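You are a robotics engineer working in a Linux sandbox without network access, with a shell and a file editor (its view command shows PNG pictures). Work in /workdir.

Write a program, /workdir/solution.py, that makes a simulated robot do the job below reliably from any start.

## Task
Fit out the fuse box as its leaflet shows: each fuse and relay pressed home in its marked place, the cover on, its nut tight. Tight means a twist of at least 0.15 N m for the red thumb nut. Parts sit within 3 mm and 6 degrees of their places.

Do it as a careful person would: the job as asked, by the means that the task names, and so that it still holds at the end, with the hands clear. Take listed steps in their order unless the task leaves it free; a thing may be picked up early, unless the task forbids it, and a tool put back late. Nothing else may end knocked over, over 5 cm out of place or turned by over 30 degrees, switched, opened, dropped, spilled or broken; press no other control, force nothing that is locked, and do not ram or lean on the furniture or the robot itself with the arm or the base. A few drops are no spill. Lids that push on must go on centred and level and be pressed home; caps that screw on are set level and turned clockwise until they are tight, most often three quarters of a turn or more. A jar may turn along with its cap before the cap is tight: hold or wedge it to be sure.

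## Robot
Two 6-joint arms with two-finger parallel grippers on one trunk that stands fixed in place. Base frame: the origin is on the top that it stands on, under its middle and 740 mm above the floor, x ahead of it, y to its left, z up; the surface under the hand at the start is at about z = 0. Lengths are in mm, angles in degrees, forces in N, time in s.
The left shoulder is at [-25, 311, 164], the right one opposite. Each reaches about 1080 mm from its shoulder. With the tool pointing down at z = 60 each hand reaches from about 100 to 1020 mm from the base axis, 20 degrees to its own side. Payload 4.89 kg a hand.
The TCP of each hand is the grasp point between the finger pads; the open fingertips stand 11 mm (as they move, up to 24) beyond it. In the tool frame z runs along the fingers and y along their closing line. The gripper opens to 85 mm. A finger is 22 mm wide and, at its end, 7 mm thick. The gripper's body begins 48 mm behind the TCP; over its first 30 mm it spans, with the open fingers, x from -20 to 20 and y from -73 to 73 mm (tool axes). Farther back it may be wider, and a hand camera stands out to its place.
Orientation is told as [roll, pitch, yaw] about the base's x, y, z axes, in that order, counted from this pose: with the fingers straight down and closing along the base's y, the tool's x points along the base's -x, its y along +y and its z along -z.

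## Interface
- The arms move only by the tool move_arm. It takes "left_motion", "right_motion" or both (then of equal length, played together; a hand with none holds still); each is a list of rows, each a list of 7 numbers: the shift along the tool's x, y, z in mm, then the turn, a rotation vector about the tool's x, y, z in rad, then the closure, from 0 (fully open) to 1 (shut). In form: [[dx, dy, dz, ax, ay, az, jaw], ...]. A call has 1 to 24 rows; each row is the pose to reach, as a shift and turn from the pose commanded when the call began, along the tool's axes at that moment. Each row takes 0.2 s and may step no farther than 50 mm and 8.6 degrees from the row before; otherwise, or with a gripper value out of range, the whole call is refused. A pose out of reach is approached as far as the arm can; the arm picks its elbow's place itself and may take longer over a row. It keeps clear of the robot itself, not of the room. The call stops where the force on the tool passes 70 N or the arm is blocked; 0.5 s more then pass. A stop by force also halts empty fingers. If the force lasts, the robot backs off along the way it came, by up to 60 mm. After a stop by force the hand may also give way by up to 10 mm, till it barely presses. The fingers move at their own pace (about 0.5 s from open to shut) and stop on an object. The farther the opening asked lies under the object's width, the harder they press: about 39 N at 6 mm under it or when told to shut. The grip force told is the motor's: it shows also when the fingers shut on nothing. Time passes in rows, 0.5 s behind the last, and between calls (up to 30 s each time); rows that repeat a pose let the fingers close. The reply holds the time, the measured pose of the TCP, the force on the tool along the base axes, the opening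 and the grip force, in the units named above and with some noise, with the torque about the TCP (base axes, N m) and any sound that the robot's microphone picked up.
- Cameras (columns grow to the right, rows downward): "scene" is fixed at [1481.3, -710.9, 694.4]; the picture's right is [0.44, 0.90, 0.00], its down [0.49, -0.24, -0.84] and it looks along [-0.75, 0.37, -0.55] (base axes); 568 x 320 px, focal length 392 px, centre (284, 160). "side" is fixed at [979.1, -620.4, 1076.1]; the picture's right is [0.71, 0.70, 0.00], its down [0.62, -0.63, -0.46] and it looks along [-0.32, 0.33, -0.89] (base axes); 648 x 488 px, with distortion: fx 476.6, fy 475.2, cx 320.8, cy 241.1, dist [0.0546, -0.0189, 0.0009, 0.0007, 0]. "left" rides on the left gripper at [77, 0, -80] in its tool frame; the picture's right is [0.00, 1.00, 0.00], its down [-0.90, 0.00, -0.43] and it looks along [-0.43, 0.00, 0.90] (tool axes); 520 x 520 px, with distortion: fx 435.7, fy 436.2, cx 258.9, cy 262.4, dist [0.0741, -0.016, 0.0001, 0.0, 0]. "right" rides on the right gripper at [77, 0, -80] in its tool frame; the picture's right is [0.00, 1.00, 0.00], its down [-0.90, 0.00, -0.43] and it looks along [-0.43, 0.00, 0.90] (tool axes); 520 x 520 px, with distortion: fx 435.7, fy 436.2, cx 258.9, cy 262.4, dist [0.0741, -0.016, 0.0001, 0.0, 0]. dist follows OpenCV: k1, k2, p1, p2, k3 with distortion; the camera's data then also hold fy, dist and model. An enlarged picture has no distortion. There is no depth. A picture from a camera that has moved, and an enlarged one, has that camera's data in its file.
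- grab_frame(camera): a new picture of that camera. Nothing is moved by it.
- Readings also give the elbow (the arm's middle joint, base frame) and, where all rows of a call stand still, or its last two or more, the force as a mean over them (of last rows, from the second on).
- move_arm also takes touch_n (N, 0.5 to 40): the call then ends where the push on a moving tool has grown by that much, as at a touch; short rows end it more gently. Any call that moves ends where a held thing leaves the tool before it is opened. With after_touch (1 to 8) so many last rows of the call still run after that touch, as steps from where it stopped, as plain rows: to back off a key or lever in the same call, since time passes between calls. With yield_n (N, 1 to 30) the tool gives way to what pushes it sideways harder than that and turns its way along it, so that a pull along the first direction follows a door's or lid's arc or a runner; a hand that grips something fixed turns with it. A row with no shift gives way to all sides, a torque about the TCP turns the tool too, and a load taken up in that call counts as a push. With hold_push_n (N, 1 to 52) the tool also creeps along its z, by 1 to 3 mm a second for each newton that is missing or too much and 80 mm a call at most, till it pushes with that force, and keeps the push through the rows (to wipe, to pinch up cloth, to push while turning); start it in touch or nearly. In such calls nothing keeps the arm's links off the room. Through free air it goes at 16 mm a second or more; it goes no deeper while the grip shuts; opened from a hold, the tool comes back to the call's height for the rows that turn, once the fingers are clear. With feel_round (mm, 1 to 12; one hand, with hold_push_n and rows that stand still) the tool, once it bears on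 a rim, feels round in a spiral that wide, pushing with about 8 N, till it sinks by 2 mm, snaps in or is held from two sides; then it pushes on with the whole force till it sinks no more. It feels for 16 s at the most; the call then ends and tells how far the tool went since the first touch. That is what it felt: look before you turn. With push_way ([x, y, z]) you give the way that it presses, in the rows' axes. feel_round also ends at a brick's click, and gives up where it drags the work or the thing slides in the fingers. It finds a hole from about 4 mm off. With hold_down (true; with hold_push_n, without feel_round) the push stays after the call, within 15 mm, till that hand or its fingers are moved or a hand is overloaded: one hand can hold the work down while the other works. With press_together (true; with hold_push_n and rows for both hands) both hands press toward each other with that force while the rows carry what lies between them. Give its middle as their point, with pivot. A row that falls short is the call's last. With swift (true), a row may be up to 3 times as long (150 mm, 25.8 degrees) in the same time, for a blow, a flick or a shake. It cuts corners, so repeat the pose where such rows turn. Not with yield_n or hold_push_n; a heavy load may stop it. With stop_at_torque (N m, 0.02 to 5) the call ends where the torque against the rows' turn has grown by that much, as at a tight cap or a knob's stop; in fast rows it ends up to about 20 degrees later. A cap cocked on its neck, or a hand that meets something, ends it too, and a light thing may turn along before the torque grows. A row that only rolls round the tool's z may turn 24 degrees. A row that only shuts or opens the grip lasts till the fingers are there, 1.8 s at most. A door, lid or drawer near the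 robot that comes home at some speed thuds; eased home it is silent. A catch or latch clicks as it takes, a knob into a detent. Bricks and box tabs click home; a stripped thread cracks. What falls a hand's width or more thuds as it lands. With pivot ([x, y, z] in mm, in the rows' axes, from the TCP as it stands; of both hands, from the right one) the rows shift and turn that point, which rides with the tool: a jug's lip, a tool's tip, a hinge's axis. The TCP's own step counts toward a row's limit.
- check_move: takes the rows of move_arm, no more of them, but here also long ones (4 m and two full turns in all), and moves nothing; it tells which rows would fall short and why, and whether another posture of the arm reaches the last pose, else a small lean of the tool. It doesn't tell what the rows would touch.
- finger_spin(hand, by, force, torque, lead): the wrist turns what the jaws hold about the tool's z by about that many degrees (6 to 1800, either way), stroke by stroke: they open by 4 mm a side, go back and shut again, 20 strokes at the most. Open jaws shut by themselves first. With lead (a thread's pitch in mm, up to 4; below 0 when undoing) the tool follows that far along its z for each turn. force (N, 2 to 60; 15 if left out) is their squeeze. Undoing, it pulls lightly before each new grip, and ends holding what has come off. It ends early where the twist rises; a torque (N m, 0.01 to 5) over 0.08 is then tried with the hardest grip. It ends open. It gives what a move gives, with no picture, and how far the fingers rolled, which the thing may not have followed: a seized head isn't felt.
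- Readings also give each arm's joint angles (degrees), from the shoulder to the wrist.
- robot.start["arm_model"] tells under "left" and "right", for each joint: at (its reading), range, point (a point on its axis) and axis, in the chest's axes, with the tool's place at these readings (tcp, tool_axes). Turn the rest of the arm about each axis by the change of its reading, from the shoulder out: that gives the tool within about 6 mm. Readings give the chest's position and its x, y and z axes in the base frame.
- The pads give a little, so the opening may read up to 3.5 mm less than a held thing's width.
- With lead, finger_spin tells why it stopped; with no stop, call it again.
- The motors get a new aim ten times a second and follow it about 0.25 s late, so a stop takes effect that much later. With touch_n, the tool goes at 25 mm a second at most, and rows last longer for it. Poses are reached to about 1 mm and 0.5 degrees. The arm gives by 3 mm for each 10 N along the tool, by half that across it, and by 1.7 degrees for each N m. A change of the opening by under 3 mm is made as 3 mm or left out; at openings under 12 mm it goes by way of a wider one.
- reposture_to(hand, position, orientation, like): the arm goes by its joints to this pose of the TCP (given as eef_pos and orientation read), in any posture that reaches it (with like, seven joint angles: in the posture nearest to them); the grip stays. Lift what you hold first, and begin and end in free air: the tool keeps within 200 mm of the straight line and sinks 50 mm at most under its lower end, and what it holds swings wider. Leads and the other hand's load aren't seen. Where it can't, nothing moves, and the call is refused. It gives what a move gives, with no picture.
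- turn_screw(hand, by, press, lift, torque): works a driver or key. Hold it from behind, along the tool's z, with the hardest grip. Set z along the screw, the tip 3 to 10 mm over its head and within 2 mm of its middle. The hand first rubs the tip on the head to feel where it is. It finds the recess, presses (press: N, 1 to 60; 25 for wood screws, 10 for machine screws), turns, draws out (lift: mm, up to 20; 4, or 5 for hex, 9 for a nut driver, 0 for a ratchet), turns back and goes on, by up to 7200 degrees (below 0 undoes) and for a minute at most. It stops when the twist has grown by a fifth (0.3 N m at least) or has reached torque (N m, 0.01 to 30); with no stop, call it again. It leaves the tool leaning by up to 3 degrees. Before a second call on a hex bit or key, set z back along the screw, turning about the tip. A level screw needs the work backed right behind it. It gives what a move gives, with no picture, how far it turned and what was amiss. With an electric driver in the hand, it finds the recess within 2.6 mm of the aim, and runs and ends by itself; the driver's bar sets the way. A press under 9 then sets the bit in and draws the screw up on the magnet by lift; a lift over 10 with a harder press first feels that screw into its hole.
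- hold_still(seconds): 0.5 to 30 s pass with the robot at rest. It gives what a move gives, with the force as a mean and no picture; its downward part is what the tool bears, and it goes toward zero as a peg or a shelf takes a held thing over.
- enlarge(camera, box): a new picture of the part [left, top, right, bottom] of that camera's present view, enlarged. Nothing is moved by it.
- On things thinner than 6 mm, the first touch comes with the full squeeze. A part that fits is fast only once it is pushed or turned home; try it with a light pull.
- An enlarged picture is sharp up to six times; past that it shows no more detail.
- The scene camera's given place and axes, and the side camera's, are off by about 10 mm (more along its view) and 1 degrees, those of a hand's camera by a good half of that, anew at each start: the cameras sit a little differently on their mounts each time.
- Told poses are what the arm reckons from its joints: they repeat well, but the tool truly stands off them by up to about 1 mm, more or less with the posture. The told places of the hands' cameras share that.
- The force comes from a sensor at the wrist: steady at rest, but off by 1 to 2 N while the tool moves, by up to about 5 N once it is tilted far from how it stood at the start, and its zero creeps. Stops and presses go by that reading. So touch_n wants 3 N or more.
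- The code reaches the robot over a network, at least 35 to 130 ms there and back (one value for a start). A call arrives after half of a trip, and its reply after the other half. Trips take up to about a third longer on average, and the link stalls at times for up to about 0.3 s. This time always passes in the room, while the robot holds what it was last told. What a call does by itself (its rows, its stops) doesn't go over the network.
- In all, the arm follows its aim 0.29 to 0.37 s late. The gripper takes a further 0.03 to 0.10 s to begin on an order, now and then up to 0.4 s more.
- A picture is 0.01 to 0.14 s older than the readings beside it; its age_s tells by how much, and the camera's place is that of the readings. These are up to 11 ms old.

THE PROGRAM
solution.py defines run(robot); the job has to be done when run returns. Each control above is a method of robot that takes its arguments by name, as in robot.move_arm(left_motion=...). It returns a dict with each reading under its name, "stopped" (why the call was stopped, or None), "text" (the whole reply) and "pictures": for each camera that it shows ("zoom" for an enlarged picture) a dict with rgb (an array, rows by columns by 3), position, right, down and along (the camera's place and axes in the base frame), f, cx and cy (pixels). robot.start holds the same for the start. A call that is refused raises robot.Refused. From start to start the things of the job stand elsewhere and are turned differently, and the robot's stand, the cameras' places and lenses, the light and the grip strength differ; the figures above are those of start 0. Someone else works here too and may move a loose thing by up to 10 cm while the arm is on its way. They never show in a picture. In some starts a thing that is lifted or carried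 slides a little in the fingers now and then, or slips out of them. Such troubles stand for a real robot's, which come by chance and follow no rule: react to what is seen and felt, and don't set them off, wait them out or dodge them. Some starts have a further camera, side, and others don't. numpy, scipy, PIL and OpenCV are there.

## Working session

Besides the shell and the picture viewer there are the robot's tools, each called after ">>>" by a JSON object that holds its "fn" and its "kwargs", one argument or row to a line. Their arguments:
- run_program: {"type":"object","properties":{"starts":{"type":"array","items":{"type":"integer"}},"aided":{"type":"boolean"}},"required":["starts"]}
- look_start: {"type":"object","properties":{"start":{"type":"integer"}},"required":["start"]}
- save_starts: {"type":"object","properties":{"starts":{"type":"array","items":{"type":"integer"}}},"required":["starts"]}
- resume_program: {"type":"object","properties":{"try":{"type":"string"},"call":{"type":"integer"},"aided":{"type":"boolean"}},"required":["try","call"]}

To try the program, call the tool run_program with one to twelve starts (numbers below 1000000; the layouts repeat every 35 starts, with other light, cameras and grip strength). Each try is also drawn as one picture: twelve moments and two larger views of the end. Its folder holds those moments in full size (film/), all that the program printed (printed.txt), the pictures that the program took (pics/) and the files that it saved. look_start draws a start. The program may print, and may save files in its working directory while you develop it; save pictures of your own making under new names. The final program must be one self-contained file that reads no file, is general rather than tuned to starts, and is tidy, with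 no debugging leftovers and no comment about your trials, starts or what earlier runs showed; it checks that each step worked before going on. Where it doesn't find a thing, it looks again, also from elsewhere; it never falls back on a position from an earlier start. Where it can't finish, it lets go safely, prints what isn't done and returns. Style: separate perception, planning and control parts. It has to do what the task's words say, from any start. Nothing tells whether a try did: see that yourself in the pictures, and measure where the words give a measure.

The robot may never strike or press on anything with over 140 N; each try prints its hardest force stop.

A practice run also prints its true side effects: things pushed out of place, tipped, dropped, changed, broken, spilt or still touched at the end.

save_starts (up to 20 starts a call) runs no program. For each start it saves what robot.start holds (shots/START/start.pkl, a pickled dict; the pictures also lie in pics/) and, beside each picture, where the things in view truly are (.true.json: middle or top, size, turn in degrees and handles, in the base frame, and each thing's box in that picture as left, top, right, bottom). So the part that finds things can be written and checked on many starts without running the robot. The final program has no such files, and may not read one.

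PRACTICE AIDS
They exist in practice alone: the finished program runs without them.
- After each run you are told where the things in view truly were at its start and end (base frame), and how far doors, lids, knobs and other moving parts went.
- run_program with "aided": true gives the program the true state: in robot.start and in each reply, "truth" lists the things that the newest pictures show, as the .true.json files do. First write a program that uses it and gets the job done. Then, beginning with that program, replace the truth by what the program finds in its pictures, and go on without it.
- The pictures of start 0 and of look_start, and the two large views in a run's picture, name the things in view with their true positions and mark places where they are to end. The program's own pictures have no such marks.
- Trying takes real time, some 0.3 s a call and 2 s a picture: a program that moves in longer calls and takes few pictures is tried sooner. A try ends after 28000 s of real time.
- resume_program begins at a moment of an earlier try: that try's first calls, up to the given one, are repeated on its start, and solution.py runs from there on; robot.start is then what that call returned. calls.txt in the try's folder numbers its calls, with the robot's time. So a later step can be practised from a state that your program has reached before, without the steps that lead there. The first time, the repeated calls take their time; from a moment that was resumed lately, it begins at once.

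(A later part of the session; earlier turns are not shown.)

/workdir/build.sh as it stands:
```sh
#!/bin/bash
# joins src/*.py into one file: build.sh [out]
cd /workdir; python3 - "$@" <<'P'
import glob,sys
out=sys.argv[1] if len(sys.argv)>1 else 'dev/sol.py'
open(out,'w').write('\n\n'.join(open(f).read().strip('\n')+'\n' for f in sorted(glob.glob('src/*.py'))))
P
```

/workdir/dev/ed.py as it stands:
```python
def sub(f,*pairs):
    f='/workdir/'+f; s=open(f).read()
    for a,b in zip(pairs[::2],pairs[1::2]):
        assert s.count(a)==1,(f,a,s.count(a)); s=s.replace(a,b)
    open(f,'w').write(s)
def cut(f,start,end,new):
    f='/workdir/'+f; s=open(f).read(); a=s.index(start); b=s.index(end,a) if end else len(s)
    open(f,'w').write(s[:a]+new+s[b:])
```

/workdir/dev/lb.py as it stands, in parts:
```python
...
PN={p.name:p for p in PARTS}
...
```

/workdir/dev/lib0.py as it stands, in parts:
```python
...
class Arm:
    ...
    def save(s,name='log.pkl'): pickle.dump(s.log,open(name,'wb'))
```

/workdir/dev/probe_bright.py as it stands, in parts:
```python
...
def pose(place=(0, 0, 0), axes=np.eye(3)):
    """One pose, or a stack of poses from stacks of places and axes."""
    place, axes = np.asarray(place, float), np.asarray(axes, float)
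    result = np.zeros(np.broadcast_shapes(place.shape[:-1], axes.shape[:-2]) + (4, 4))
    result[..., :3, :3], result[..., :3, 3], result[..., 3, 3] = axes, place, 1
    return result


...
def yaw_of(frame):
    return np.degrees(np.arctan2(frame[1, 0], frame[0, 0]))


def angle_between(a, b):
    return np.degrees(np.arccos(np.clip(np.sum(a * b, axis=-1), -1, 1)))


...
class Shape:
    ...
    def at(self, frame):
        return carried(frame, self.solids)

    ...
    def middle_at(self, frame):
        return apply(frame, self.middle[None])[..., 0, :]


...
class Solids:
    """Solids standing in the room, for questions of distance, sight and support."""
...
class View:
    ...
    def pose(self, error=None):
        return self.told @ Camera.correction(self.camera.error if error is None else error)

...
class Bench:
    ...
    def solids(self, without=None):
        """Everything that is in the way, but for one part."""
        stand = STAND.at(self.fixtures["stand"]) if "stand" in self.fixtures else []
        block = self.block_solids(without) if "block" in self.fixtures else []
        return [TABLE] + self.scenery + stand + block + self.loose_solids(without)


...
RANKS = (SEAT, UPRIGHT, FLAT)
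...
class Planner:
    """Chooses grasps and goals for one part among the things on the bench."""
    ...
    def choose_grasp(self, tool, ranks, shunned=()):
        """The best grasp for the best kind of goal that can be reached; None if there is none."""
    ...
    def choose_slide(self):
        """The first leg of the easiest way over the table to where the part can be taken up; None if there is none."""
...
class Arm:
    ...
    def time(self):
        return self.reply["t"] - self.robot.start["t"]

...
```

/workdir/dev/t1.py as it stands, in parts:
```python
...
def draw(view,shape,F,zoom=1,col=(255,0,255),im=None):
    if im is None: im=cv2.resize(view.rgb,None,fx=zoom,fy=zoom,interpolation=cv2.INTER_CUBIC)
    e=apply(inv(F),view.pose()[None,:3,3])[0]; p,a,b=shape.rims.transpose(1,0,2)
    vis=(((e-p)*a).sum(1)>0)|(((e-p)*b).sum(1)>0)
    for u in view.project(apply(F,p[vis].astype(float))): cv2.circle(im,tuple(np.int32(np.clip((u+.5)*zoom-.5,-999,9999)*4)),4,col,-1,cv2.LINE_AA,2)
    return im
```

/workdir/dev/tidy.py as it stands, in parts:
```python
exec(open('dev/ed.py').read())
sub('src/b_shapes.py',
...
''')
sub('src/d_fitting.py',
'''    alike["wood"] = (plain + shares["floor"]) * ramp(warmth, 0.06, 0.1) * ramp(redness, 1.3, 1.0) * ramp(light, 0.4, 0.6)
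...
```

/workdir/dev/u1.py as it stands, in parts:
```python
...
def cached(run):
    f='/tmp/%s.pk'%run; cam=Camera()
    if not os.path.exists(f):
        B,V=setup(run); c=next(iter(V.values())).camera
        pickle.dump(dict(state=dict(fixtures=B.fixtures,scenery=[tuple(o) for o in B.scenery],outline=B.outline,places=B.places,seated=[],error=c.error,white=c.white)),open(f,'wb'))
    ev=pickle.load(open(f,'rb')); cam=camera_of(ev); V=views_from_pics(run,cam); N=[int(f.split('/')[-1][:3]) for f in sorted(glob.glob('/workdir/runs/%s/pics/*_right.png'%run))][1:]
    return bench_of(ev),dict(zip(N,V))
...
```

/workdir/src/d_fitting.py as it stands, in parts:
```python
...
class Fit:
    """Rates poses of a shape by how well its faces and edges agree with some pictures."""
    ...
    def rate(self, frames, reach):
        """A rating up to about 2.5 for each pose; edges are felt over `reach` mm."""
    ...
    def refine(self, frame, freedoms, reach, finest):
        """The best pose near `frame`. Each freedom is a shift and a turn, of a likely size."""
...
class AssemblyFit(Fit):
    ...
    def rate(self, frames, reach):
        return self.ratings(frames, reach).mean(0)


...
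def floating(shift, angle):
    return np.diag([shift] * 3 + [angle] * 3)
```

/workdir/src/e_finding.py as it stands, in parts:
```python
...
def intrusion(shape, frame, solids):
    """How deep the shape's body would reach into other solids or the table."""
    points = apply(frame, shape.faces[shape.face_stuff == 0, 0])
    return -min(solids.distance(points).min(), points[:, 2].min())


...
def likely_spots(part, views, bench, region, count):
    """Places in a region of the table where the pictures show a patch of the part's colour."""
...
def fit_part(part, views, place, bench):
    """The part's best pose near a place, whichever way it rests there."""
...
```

```bash
cd /workdir && ./build.sh solution.py && python3 -c "import solution" && awk 'length>120' solution.py; diff dev/final_v3.py solution.py; cp solution.py dev/final_v4.py; rm -rf dev/src_v7; cp -r src dev/src_v7
```

```text
    hidden = 1.7 * (colours[..., 1] - colours[..., 2])    # where red is clipped, green shows how far wood's exceeds blue
487,489c487,488
< def hue_shares(view):
<     """For each hue, the share that it has in each pixel. Overexposed channels count as brighter than they read."""
<     colours = balanced(view) * (1 + 0.1 * ramp(np.float32(view.rgb), 246, 255))
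---
> def hue_shares(colours):
>     """For each hue, the share that it has in each pixel."""
502,504c501,506
<     shares, (red, green, blue) = hue_shares(view), balanced(view).transpose(2, 0, 1)
<     light = (red + green + blue) / 3
<     warmth, redness = (red - blue) / (3 * light), (red - green) / np.maximum(green - blue, 0.01)
---
>     clipped = ramp(np.float32(view.rgb), 246, 255)
>     colours = balanced(view) * (1 + 0.1 * clipped)        # overexposed channels are brighter than they read
>     shares, (red, green, blue) = hue_shares(colours), balanced(view).transpose(2, 0, 1)
>     light, redness = (red + green + blue) / 3, (red - green) / np.maximum(green - blue, 0.01)
>     hidden = 1.7 * (colours[..., 1] - colours[..., 2])    # where red is clipped, green shows how far wood's exceeds blue
>     warmth = np.where(clipped[..., 0] > 0.5, np.maximum(red - blue, hidden), red - blue) / (3 * light)
531a534,540
> @lru_cache(12)
> def clarity(view):
>     """1 where the picture is well exposed round about, and near 0 where it is so burnt out that colours are lost."""
>     burnt = np.float32(view.rgb[..., :2].min(-1) > 248)
>     return 1 - 0.9 * ramp(cv2.blur(burnt, [int(70 * view.scale())] * 2), 0.2, 0.7)
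> 
> 
561c570
<     def __init__(self, shape, views, others=()):
---
>     def __init__(self, shape, views, others=(), trusts=None):
562a572
>         self.trusts = np.ones(len(views)) if trusts is None else trusts       # how much each picture counts
577c587,588
<         sums = sum(self.tally(frames, reach, view, *sight) for view, sight in zip(self.views, self.in_sight))
---
>         sums = sum(trust * self.tally(frames, reach, view, *sight)
>                    for view, trust, sight in zip(self.views, self.trusts, self.in_sight))
769a781,784
> def clarity_at(view, point):
>     return probe(clarity(view), view.project(point[None, None]))[0, 0]
> 
> 
907c922,924
<     shown = np.float32((values * sight).sum(0) / (sight.sum(0) + 0.7)).reshape(len(xs), len(ys))
---
>     trusts = sight * [look_up(view, clarity(view), places)[0] for view in views]
>     trusts /= np.maximum(trusts.max(0), 0.05)
>     shown = np.float32((values * trusts).sum(0) / (trusts.sum(0) + 0.7)).reshape(len(xs), len(ys))
927c944
<     """The views that show a point largest."""
---
>     """The views that show a point largest and best exposed."""
933c950
<     sizes = np.array([size(view) for view in views])
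---
>     sizes = np.array([size(view) * clarity_at(view, point) for view in views])
946c963,965
<     fit = Fit(part.shape, views[:3], others)
---
>     trusts = np.array([clarity_at(view, place) for view in views])
>     trusts /= trusts.max()
>     fit = Fit(part.shape, views[:3], others, trusts)
952c971
<             in_sight = Fit(part.shape, views[:3], others).note_hidden(frame)
---
>             in_sight = Fit(part.shape, views[:3], others, trusts).note_hidden(frame)
955c974
<     fit = Fit(part.shape, views, others)
---
>     fit = Fit(part.shape, views, others, trusts)
1834,1835c1853,1854
<         """Pictures of a point from different sides."""
<         arm, views = self.arm, []
---
>         """Pictures of a point from different sides; one that is burnt out there is made up for by another."""
>         arm, views, clear = self.arm, [], 0
1839c1858
<         while len(views) < count and np.isfinite(costs).any():
---
>         while clear < count and len(views) < 2 * count and np.isfinite(costs).any():
1843a1863
>                 clear += clarity_at(views[-1], point) > 0.5
1951c1971
<         return any(self.inspect(part, part.shape.middle_at(sighting.frame))
---
>         return any(self.inspect(part, part.shape.middle_at(sighting.frame), views)
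1955,1956c1975,1976
<     def inspect(self, part, point):
<         """Looks closely for the part round a point."""
---
>     def inspect(self, part, point, distant=()):
>         """Looks closely for the part round a point. Distant pictures help out if the close ones are burnt out."""
1957a1978,1979
>         if views and sum(clarity_at(view, point) > 0.5 for view in views) < 2:
>             views += distant
```

>>> {"fn": "save_starts", "kwargs": {
  "starts": [200,201,202,203,204,205,206,207,208,209,210,211,212,213,214,215,216,217,218,219]
}}

```text
shots/200: start.pkl, pics/000_scene.true.json, pics/000_right.true.json, pics/000_left.true.json, pics/000_side.true.json
shots/201: start.pkl, pics/000_scene.true.json, pics/000_right.true.json, pics/000_left.true.json, pics/000_side.true.json
shots/202: start.pkl, pics/000_scene.true.json, pics/000_right.true.json, pics/000_left.true.json, pics/000_side.true.json
shots/203: start.pkl, pics/000_scene.true.json, pics/000_right.true.json, pics/000_left.true.json, pics/000_side.true.json
shots/204: start.pkl, pics/000_scene.true.json, pics/000_right.true.json, pics/000_left.true.json, pics/000_side.true.json
shots/205: start.pkl, pics/000_scene.true.json, pics/000_right.true.json, pics/000_left.true.json, pics/000_side.true.json
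shots/206: start.pkl, pics/000_scene.true.json, pics/000_right.true.json, pics/000_left.true.json, pics/000_side.true.json
shots/207: start.pkl, pics/000_scene.true.json, pics/000_right.true.json, pics/000_left.true.json, pics/000_side.true.json
shots/208: start.pkl, pics/000_scene.true.json, pics/000_right.true.json, pics/000_left.true.json, pics/000_side.true.json
shots/209: start.pkl, pics/000_scene.true.json, pics/000_right.true.json, pics/000_left.true.json, pics/000_side.true.json
shots/210: start.pkl, pics/000_scene.true.json, pics/000_right.true.json, pics/000_left.true.json, pics/000_side.true.json
shots/211: start.pkl, pics/000_scene.true.json, pics/000_right.true.json, pics/000_left.true.json, pics/000_side.true.json
shots/212: start.pkl, pics/000_scene.true.json, pics/000_right.true.json, pics/000_left.true.json, pics/000_side.true.json
shots/213: start.pkl, pics/000_scene.true.json, pics/000_right.true.json, pics/000_left.true.json, pics/000_side.true.json
shots/214: start.pkl, pics/000_scene.true.json, pics/000_right.true.json, pics/000_left.true.json, pics/000_side.true.json
shots/215: start.pkl, pics/000_scene.true.json, pics/000_right.true.json, pics/000_left.true.json, pics/000_side.true.json
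shots/216: start.pkl, pics/000_scene.true.json, pics/000_right.true.json, pics/000_left.true.json, pics/000_side.true.json
shots/217: start.pkl, pics/000_scene.true.json, pics/000_right.true.json, pics/000_left.true.json, pics/000_side.true.json
shots/218: start.pkl, pics/000_scene.true.json, pics/000_right.true.json, pics/000_left.true.json, pics/000_side.true.json
shots/219: start.pkl, pics/000_scene.true.json, pics/000_right.true.json, pics/000_left.true.json, pics/000_side.true.json
```

```bash
cd /workdir && python3 - <<'E'
import glob,numpy as np
from PIL import Image
R=[]
for f in glob.glob('shots/*/pics/000_right.png'):
    a=np.array(Image.open(f).convert('RGB')); w=a[...,0]>170
    R.append((round(float((a[...,1]>248).sum()/max(w.sum(),1)),2),round(float(w.mean()),2),int(np.median(a[...,2][w])) if w.any() else 0,f.split('/')[1]))
print(sorted(R,reverse=True)[:14])
E
```

```text
[(0.49, 0.39, 172, '7004'), (0.28, 0.35, 164, '12'), (0.22, 0.35, 181, '3'), (0.11, 0.4, 174, '206'), (0.05, 0.35, 161, '18'), (0.05, 0.27, 165, '29'), (0.04, 0.31, 123, '33'), (0.01, 0.47, 148, '7'), (0.01, 0.44, 141, '28'), (0.01, 0.41, 138, '31'), (0.01, 0.36, 156, '30'), (0.0, 0.56, 119, '13'), (0.0, 0.46, 137, '0'), (0.0, 0.46, 117, '2')]
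```

```bash
cd /workdir && python3 - <<'E'
exec(open('dev/ed.py').read())
sub('src/d_fitting.py','''    hidden = 1.7 * (colours[..., 1] - colours[..., 2])    # where red is clipped, green shows how far wood's exceeds blue
    warmth = np.where(clipped[..., 0] > 0.5, np.maximum(red - blue, hidden), red - blue) / (3 * light)
''','''    inferred = 1.7 * (colours[..., 1] - colours[..., 2])  # wood's excess of red over blue, judged by its green
    warmth = np.where(clipped[..., 0] > 0.5, np.maximum(red - blue, inferred), red - blue) / (3 * light)
''')
E
./build.sh solution.py && python3 -c "import solution" && awk 'length>120' solution.py; cp solution.py dev/final_v4.py; rm -rf dev/src_v7; cp -r src dev/src_v7
```

```text
(no output)
```

>>> {"fn": "run_program", "kwargs": {
  "starts": [7004,12],
  "aided": false
}}

```text
start 7004: the program ran to its end; ended at 1230 s after 577 calls; force stops 0; side effects: none; picture: runs/038_start7004/film.png
truly, at the start (base frame, mm): fuse block middle [860.0, -235.0, 47.0], turned 0.0 degrees; clear fuse cover middle [1087.0, -286.0, 34.0], turned 88.0 degrees; large yellow fuse middle [891.0, -376.0, 4.0], turned -67.0 degrees; large green fuse middle [794.0, -463.0, 4.0], turned 80.0 degrees; large orange fuse middle [563.0, -465.0, 4.0], turned 72.0 degrees; large red fuse middle [734.0, -414.0, 4.0], turned -179.0 degrees; large blue fuse middle [772.0, -336.0, 4.0], turned 63.0 degrees; large white fuse middle [969.0, -434.0, 4.0], turned -122.0 degrees; black relay middle [543.0, -355.0, 14.0], turned 125.0 degrees; grey relay middle [841.0, -444.0, 14.0], turned 90.0 degrees; red thumb nut middle [916.0, -428.0, 8.0], turned 90.0 degrees; model boat leaflet middle [519.0, 30.0, 133.0], turned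 -90.0 degrees; cabin roof middle [372.0, 30.0, 21.0], turned -90.0 degrees; roof rest middle [372.0, 30.0, 6.0], turned -90.0 degrees; model water can middle [325.0, -403.0, 25.0], turned -90.0 degrees; model hull middle [255.0, 30.0, 26.0], turned -90.0 degrees
truly, at the end (base frame, mm): fuse block middle [859.0, -235.0, 47.0], turned 0.0 degrees; clear fuse cover middle [858.0, -236.0, 48.0], turned 180.0 degrees; large yellow fuse middle [791.0, -259.0, 39.0], turned 0.0 degrees; large green fuse middle [818.0, -259.0, 39.0], turned 0.0 degrees; large orange fuse middle [845.0, -259.0, 39.0], turned 0.0 degrees; large red fuse middle [872.0, -259.0, 39.0], turned 180.0 degrees; large blue fuse middle [899.0, -259.0, 39.0], turned 0.0 degrees; large white fuse middle [926.0, -259.0, 39.0], turned 0.0 degrees; black relay middle [819.0, -213.0, 42.0], turned 0.0 degrees; grey relay middle [899.0, -213.0, 42.0], turned 0.0 degrees; red thumb nut middle [859.0, -235.0, 88.0], turned 73.0 degrees; fuse stand middle [648.0, -313.0, 9.0], turned 0.0 degrees; model boat leaflet middle [519.0, 30.0, 133.0], turned -90.0 degrees; model water can middle [325.0, -403.0, 25.0], turned -90.0 degrees

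start 12: the program ran to its end; ended at 1232 s after 693 calls; force stops 0; side effects: none; picture: runs/038_start12/film.png
truly, at the start (base frame, mm): fuse block middle [815.0, -421.0, 47.0], turned 163.0 degrees; clear fuse cover middle [1038.0, -333.0, 34.0], turned 89.0 degrees; large yellow fuse middle [858.0, -259.0, 4.0], turned 161.0 degrees; large green fuse middle [526.0, -257.0, 4.0], turned -92.0 degrees; large orange fuse middle [621.0, -205.0, 4.0], turned 2.0 degrees; large red fuse middle [785.0, -268.0, 4.0], turned -57.0 degrees; large blue fuse middle [502.0, -488.0, 4.0], turned 3.0 degrees; large white fuse middle [774.0, -231.0, 4.0], turned -54.0 degrees; black relay middle [656.0, -220.0, 14.0], turned 112.0 degrees; grey relay middle [473.0, -371.0, 14.0], turned -6.0 degrees; red thumb nut middle [988.0, -456.0, 8.0], turned 175.0 degrees; model boat leaflet middle [469.0, -20.0, 133.0], turned -90.0 degrees; fuse box leaflet middle [820.0, -81.0, 133.0], turned 0.0 degrees; diesel filter leaflet middle [840.0, 131.0, 133.0], turned 180.0 degrees; model water can middle [275.0, -453.0, 25.0], turned -90.0 degrees; fuse stand middle [598.0, -365.0, 9.0], turned 0.0 degrees
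truly, at the end (base frame, mm): fuse block middle [815.0, -421.0, 47.0], turned 163.0 degrees; clear fuse cover middle [1038.0, -333.0, 34.0], turned 89.0 degrees; large yellow fuse middle [574.0, -323.0, 24.0], turned -21.0 degrees; large green fuse middle [861.0, -410.0, 39.0], turned -17.0 degrees; large orange fuse middle [835.0, -402.0, 39.0], turned 163.0 degrees; large red fuse middle [809.0, -394.0, 39.0], turned 163.0 degrees; large blue fuse middle [783.0, -386.0, 39.0], turned -17.0 degrees; large white fuse middle [757.0, -378.0, 39.0], turned -17.0 degrees; black relay middle [846.0, -454.0, 42.0], turned 163.0 degrees; grey relay middle [770.0, -430.0, 42.0], turned -17.0 degrees; red thumb nut middle [988.0, -456.0, 8.0], turned 175.0 degrees; fuse stand middle [597.0, -364.0, 9.0], turned 0.0 degrees; red cabin middle [290.0, 280.0, 21.0], turned -90.0 degrees; fuse box leaflet middle [820.0, -81.0, 133.0], turned 0.0 degrees; model boat leaflet middle [469.0, -20.0, 133.0], turned -90.0 degrees
Not done: the yellow fuse (it is nowhere to be seen).
Not done: the cover (its turn never came).
Not done: the thumb nut (its turn never came).
```

```bash
cd /workdir && python3 - <<'E'
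import glob,os
from PIL import Image, ImageDraw
fs=sorted(glob.glob('runs/038_start12/pics/*_right.png')); print(len(fs),[os.path.basename(f)[:3] for f in fs][:70]); fs=fs[1:41]
w=195;cols=8;im=Image.new('RGB',(cols*w,5*w))
for i,f in enumerate(fs):
    t=Image.open(f).convert('RGB').resize((w,w),Image.LANCZOS); ImageDraw.Draw(t).text((2,2),os.path.basename(f)[:3],fill=(0,255,255)); im.paste(t,(i%cols*w,i//cols*w))
im.save('v/t.png')
E
```

```text
183 ['000', '003', '006', '008', '011', '013', '015', '018', '020', '022', '025', '034', '045', '057', '059', '062', '064', '066', '069', '071', '073', '076', '078', '080', '083', '085', '087', '090', '092', '094', '096', '099', '101', '103', '105', '108', '111', '113', '115', '117', '119', '122', '124', '126', '128', '131', '133', '135', '138', '140', '142', '147', '156', '159', '162', '165', '172', '182', '192', '235', '243', '256', '264', '273', '281', '299', '309', '323', '325', '327']
```

View /workdir/v/t.png

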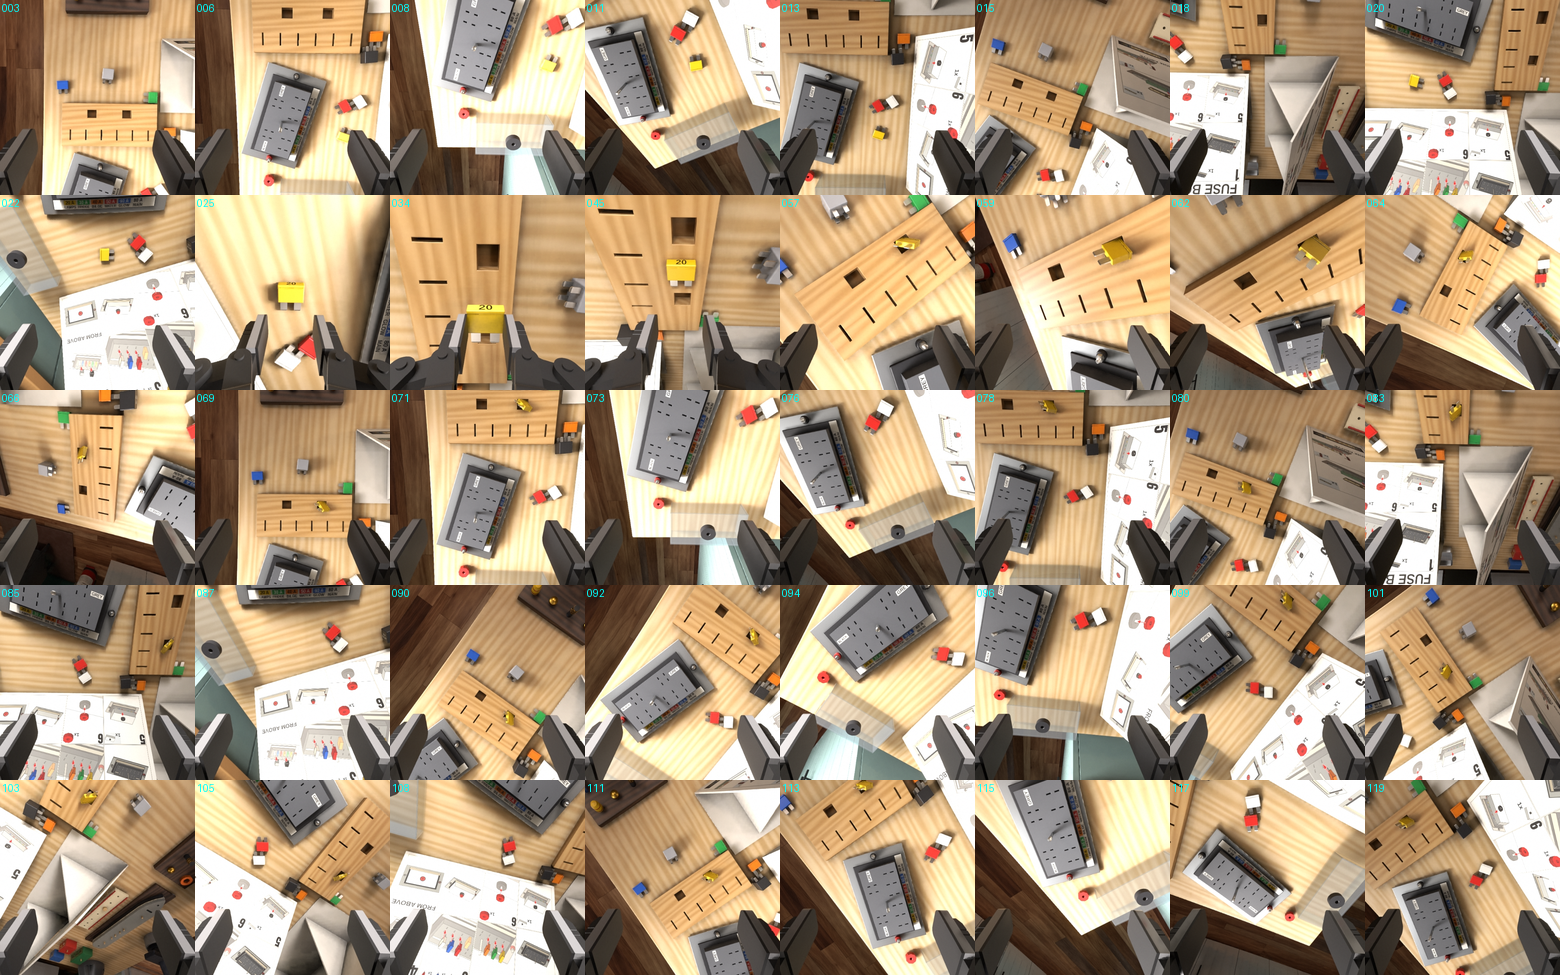

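```bash
cd /workdir && sed -n 1,186p src/h_grasps.py; grep -n -B1 -A4 "^STAND = " src/b_shapes.py
```

```text
# ======================================================================
# Planning: grasps, and where to take a part next
# ======================================================================

PAD_WIDTH, PAD_LENGTH = 22.0, 38.0
PLAY = 7.5                        # how much wider than a part the fingers open
PICK_HOVER = 60.0                 # height over a grasp from which the part gets a last look
SEAT, UPRIGHT, FLAT = 0, 1, 2     # kinds of goal, best first: home, ready to be taken from above, or merely in the open
RANKS = (SEAT, UPRIGHT, FLAT)
SLOT_DROP = 2.5                   # a fuse may be let go this far over its rest in the stand

# A part's place in a fixture's frame, the height to come from, the tool's greatest lean,
# and whether the place is one of the stand's slots.
Goal = namedtuple("Goal", "rank fixture place hover lean in_slot", defaults=[False])


class Hold(namedtuple("Hold", "part tool width")):
    """A way to hold a part: the tool's pose in the part's frame, and the width between the pads."""

    def load(self):
        return self.part.shape.at(inv(self.tool))


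def grasps(part, frame):
    """Tool poses that pinch the part's body from above, with the widths between the pads and the grips' qualities."""
    body = part.shape.at(frame)[0]
    upward = body.frame[2, :3]
    trials = lattice(np.arange(-45, 46, 7.5), [1.8, 4, 6.5, 9], np.arange(-18, 19, 1.5))
    lean, rise, shift = np.radians(trials[:, :1]), trials[:, 1:2], trials[:, 2:]
    tools, widths, qualities = [], [], []
    for angle in np.arange(0, 360, 15 if body.round else 90):
        closing, across = turn(Z, angle)[:, :2].T
        down = min((Z, -Z, across, -across), key=lambda way: upward @ way)
        if abs(upward @ closing) > (0.3 if body.round and down[2] == 0 else 0.6):
            continue
        sideways, width = np.cross(closing, down), round(2 * norm(body.half * closing), 1)
        face = lattice(cells(3 if body.round else norm(body.half * across), 1), cells(body.half[2], 1)) @ [across, Z]
        z, x = np.cos(lean) * down + np.sin(lean) * sideways, np.cos(lean) * sideways - np.sin(lean) * down
        tips = shift * sideways + (norm(body.half * down) - rise - abs(np.sin(lean)) * PAD_WIDTH / 2) * down
        depth, aside = (np.sum(tips * way, axis=1, keepdims=True) - way @ face.T for way in (z, x))
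        touched = (depth > 0) & (depth < PAD_LENGTH) & (abs(aside) < PAD_WIDTH / 2)
        area = touched.sum(1)
        offset = abs(touched @ (face @ sideways)) / np.maximum(area, 1)
        quality = np.log(np.minimum(area / len(face), 0.5) + 0.01) - 0.15 * offset - lean[:, 0] ** 2 / 2
        good = (area > 24) & (offset < 7)
        if body.round and down[2]:        # a low round thing is gripped deep and on its very middle
            quality -= 0.15 * rise[:, 0]
            good &= (offset < 0.8) & ((lean != 0) | (shift == 0))[:, 0]
        axes = np.stack([x, np.broadcast_to(closing, x.shape), z], -1)
        tools.append(body.frame @ pose(tips - fingertip(width) * z, axes)[good])
        widths.append(np.full(good.sum(), width))
        qualities.append(quality[good])
    return np.concatenate(tools), np.concatenate(widths), np.concatenate(qualities)


def goals(part, rank):
    """The places of one rank to which the part may be taken. Each also serves with the part turned into itself."""
    open_top = [pose((x, y, STAND_TOP)) for x, y in ((-25, -95), (-25, 0), (-25, 92))]
    if rank == SEAT:
        hover, lean = {"cover": (98, 47), "nut": (45, 4)}.get(part.kind, (52, 25))
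        return [Goal(SEAT, "block", part.seat, hover, lean)]
    if rank == FLAT:
        axes, height = RESTS[part.kind][0]
        rest = pose((*-(axes @ part.shape.middle)[:2], height), axes)
        return [Goal(FLAT, "stand", spot @ flat_pose(0, 0, yaw) @ rest, 40, 55)
                for spot in open_top for yaw in (0, 90, 180, 270) if axes[2, 2] < 0.5]
    if part.kind == "fuse":
        return [Goal(UPRIGHT, "stand", place, 48, 70, True) for place in RACKS["fuse"]]
    if part.kind == "cover":
        return [Goal(UPRIGHT, "stand", flat_pose(0, y, 90, STAND_TOP), 40, 47) for y in (-25, 0)]
    ways = [flat_pose(0, 0, yaw, 11) for yaw in (0, 90)] if part.kind == "relay" else [pose()]
    return [Goal(UPRIGHT, "stand", spot @ way, 40, 70) for spot in open_top for way in ways]


def spread_costs(costs, toil):
    """For each cell of a grid, the least cost of going through cells of the given toil and stopping somewhere."""
    for _ in range(2 * len(costs)):
        padded = np.pad(costs, 1, constant_values=np.inf)
        costs = np.min([costs] + [padded[1 + a:, 1 + b:][:len(costs), :len(costs)] + np.hypot(a, b) * toil
                                  for a in (-1, 0, 1) for b in (-1, 0, 1) if a or b], axis=0)
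    return costs


class Planner:
    """Chooses grasps and goals for one part among the things on the bench."""

    def __init__(self, bench, part):
        self.bench, self.part = bench, part
        self.room = Room(bench.solids(part))
        self.options = lru_cache()(self.options)

    def frame_of(self, goal):
        return self.bench.fixtures[goal.fixture] @ goal.place

    def options(self, rank):
        """The goals of one rank that lead on to a better one, each with the cost of doing so. Used ones cost more."""
        plain = goals(self.part, rank)
        onward = np.zeros(len(plain))
        if plain and rank != SEAT:
            frames = np.array([self.frame_of(goal) for goal in plain])
            onward = np.minimum(self.costs_from(frames, range(rank)), 12 if rank == UPRIGHT else np.inf) / 2
            onward += sum(norm(frames[:, :3, 3] - point, axis=1) < 5 for point in self.bench.stopovers[self.part.name])
        yaws = range(0, 360, 30 if self.part.kind == "nut" else 180)
        return [(goal._replace(place=goal.place @ flat_pose(0, 0, yaw)), cost)
                for goal, cost in zip(plain, onward) if np.isfinite(cost) for yaw in yaws]

    def costs_at(self, tools, widths, hover, slack=0.0):
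        """The cost of coming down to each pose with the fingers round the part; infinite if it can't be done."""
        costs = np.zeros(len(tools))
        for height, shut in ((0, False), (0, True), (hover / 2, False), (hover, False)):
            for width in np.unique(widths):
                chosen = np.flatnonzero((widths == width) & np.isfinite(costs))
                if len(chosen):
                    gap, needed = width if shut else width + PLAY, 0.8 if height == 0 else 2.0
                    least, crowding = self.room.clearance(raised(tools[chosen], height), gap)
                    costs[chosen] += np.where(least + slack > needed, 0 if shut else crowding / 4, np.inf)
        return costs

    def costs_of_goal(self, goal, holds, widths):
        """The cost of reaching a goal with each hold (the tool's pose in the part's frame)."""
        frame = self.frame_of(goal)
        costs = np.full(len(holds), np.inf)
        if goal.rank != SEAT and not self.is_free(frame):
            return costs
        tools = raised(frame, SLOT_DROP * goal.in_slot) @ holds
        lean = angle_between(tools[:, :3, 2], -Z)
        chosen = lean < goal.lean
        if goal.rank == SEAT and self.part.kind == "nut":
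            chosen &= norm(holds[:, :2, 3], axis=1) < 1.5
        if chosen.any():
            costs[chosen] = self.costs_at(tools[chosen], widths[chosen], goal.hover)
        # A flat view of the goal shows little, and what slips near the table's edge may be lost.
        costs += 3 * np.maximum(0.6 + (tools[:, :3, :3] @ CAMERA_AXIS)[:, 2], 0)
        costs += ramp(depth_within(self.bench.outline, frame[None, :3, 3])[0], 160, 60)
        if goal.rank == SEAT:
            costs += lean / 20 + (2.0 * abs(holds[:, 1, 1]) if self.part.kind in ("fuse", "relay") else 0)
        return costs

    def cost_of_goal(self, goal, hold):
        return self.costs_of_goal(goal, hold.tool[None], np.array([hold.width]))[0]

    def can_grasp(self, hold):
        grasp = self.bench.places[self.part.name] @ hold.tool
        return np.isfinite(self.costs_at(grasp[None], np.array([hold.width]), PICK_HOVER, 1.8)[0])

    def is_free(self, frame):
        """Whether the part, put down there, is well clear of the other loose parts."""
        others = Room(self.bench.loose_solids(self.part))
        return others.gaps(self.part.shape.at(frame[None]), 22.0)[0][0] >= 22

    def hover_over(self, goal, hold):
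        return raised(self.frame_of(goal) @ hold.tool, goal.hover)

    def can_carry(self, tool, hold, goal):
        return self.room.route(tool, self.hover_over(goal, hold), hold.width, hold.load()) is not None

    def choose_grasp(self, tool, ranks, shunned=()):
        """The best grasp for the best kind of goal that can be reached; None if there is none."""
        frame = self.bench.places[self.part.name]
        tools, widths, qualities = grasps(self.part, frame)
        costs = self.costs_at(tools, widths, PICK_HOVER) - qualities + wrist_travel(tool, tools) / 200
        for failed in shunned:
            costs += 1.5 * (angle_between(tools[:, :3, :3].swapaxes(1, 2), failed[:3, :3].T).max(1) < 12)
        order = np.argsort(costs)[:np.isfinite(costs).sum()]
        tools, widths, costs = tools[order], widths[order], costs[order]
        holds = inv(frame) @ tools
        for rank in ranks if len(tools) else ():
            options = self.options(rank)
            totals = np.array([costs + self.costs_of_goal(goal, holds, widths) + onward for goal, onward in options])
            for best in np.argsort(totals, axis=None)[:min(np.isfinite(totals).sum(), 12)]:
                goal, index = options[best // len(tools)][0], best % len(tools)
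                hold = Hold(self.part, holds[index], widths[index])
                if self.can_carry(raised(tools[index], PICK_HOVER), hold, goal):
                    return hold
        return None

    def choose_goal(self, tool, hold, ranks):
        """The best goal for a part that is in the hand; None if there is none."""
        for options in map(self.options, ranks):
            costs = np.array([self.cost_of_goal(goal, hold)
                              + wrist_travel(tool, self.hover_over(goal, hold)[None])[0] / 200 + onward
                              for goal, onward in options])
            for index in np.argsort(costs)[:min(np.isfinite(costs).sum(), 12)]:
                if self.can_carry(tool, hold, options[index][0]):
                    return options[index][0]
        return None
163-              + [drum(radius, (4, top), x=x) for x in (-114, 114) for radius, top in ((8, 22), (3, 32))], 10.0)
164:STAND = Shape([box(around(0, 110), around(0, 244), (0, STAND_TOP), "wood")], 10.0)
165-COVER = Shape([drum(18, (53.5, 67), "dark"), box(around(0, 184), around(0, 96), (0, 53.5), "tinted")], 7.0)
166-KNOB = Shape([COVER.body], 5.0)
167-NUT = Shape([drum(NUT_WIDTH / 2, (4, 15), "red"), drum(8.2, (0, 4), "red"), drum(3, (-0.2, 15.2), "dark")], 3.0)
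168-EASEL = easel_shape()
```

```bash
cd /workdir && cat > dev/x1.py <<'E'
__name__='x'
exec(open('/workdir/dev/u1.py').read())
import json
from PIL import Image
run='038_start12'
_all=views_from_pics
t=time.time(); B,V=cached(run); p=PN['yellow fuse']; B.places.pop(p.name,None); print('stand',B.fixtures['stand'][:2,3],yaw_of(B.fixtures['stand']),time.time()-t)
vs=[V[n] for n in (57,59,62)]; c=np.array([574,-323.]); others=B.solids()[1:]
spots=likely_spots(p,vs,B,(c-60,c+60),6); print(spots)
place=spots[0]; print(fit_part(p,vs,place,B))
t=time.time()
fit=Fit(p.shape,vs,others)
axes=Rotation.random(600,random_state=0).as_matrix()
res=[]
for dz in (-4,4):
  for dx,dy in ((0,0),(6,0),(-6,0),(0,6),(0,-6)):
    fr=pose(place+(dx,dy,dz)-axes@p.shape.middle,axes); r=fit.rate(fr,4.0); res+=[(r[i],fr[i]) for i in np.argsort(-r)[:2]]
res.sort(key=lambda x:-x[0]); print(time.time()-t,[round(float(r),2) for r,_ in res[:6]])
out=[]
for r,fr in res[:5]:
    s=fit.refine(fr,floating(3,10),3.0,0.8); out.append(s); print(round(s.rating,2),p.shape.middle_at(s.frame),s.frame[2,:3],'intr',intrusion(p.shape,s.frame,Solids(others)),time.time()-t)
s=max(out,key=lambda s:s.rating); pickle.dump(s.frame,open('/tmp/fr.pk','wb'))
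save([draw(v,[(p.shape.at(s.frame),(0,255,0))],p.shape.middle_at(s.frame),80,400) for v in vs],3)
B.places[p.name]=s.frame; P=Planner(B,p); h=P.choose_grasp(vs[-1].tool,RANKS); print('grasp',h and (h.width,angle_between((s.frame@h.tool)[:3,2],-Z),(s.frame@h.tool)[:3,3]),'slide',P.choose_slide(),time.time()-t)
E
python3 dev/x1.py
```

```text
stand [ 597.1  -366.53] -0.11485590594563252 55.840871810913086
[[ 574. -319.   27.]]
None
0.3993093967437744 [0.93, 0.92, 0.83, 0.81, 0.8, 0.8]
0.98 [ 573.59 -319.11   22.97] [ 0.56  0.57 -0.6 ] intr 8.829750144166997 0.5473098754882812
0.72 [ 573.48 -318.64   23.32] [ 0.3   0.62 -0.73] intr 8.942362960025417 0.693917989730835
0.98 [ 573.78 -318.78   22.7 ] [-0.56  0.59  0.58] intr 8.48614792273961 0.8430943489074707
0.8 [ 573.26 -318.58   22.3 ] [-0.12 -0.42  0.9 ] intr 8.899365036777674 0.9911477565765381
0.63 [ 572.79 -321.24   21.89] [-0.07  0.99  0.11] intr 8.95797163193851 1.1398320198059082
grasp None slide (array([[   0.87,    0.5 ,    0.  ,  573.59],
       [   0.5 ,   -0.87,    0.  , -319.11],
       [   0.  ,    0.  ,   -1.  ,   54.4 ],
       [   0.  ,    0.  ,    0.  ,    1.  ]]), array([-24.,   0.,   0.])) 2.409754753112793
```

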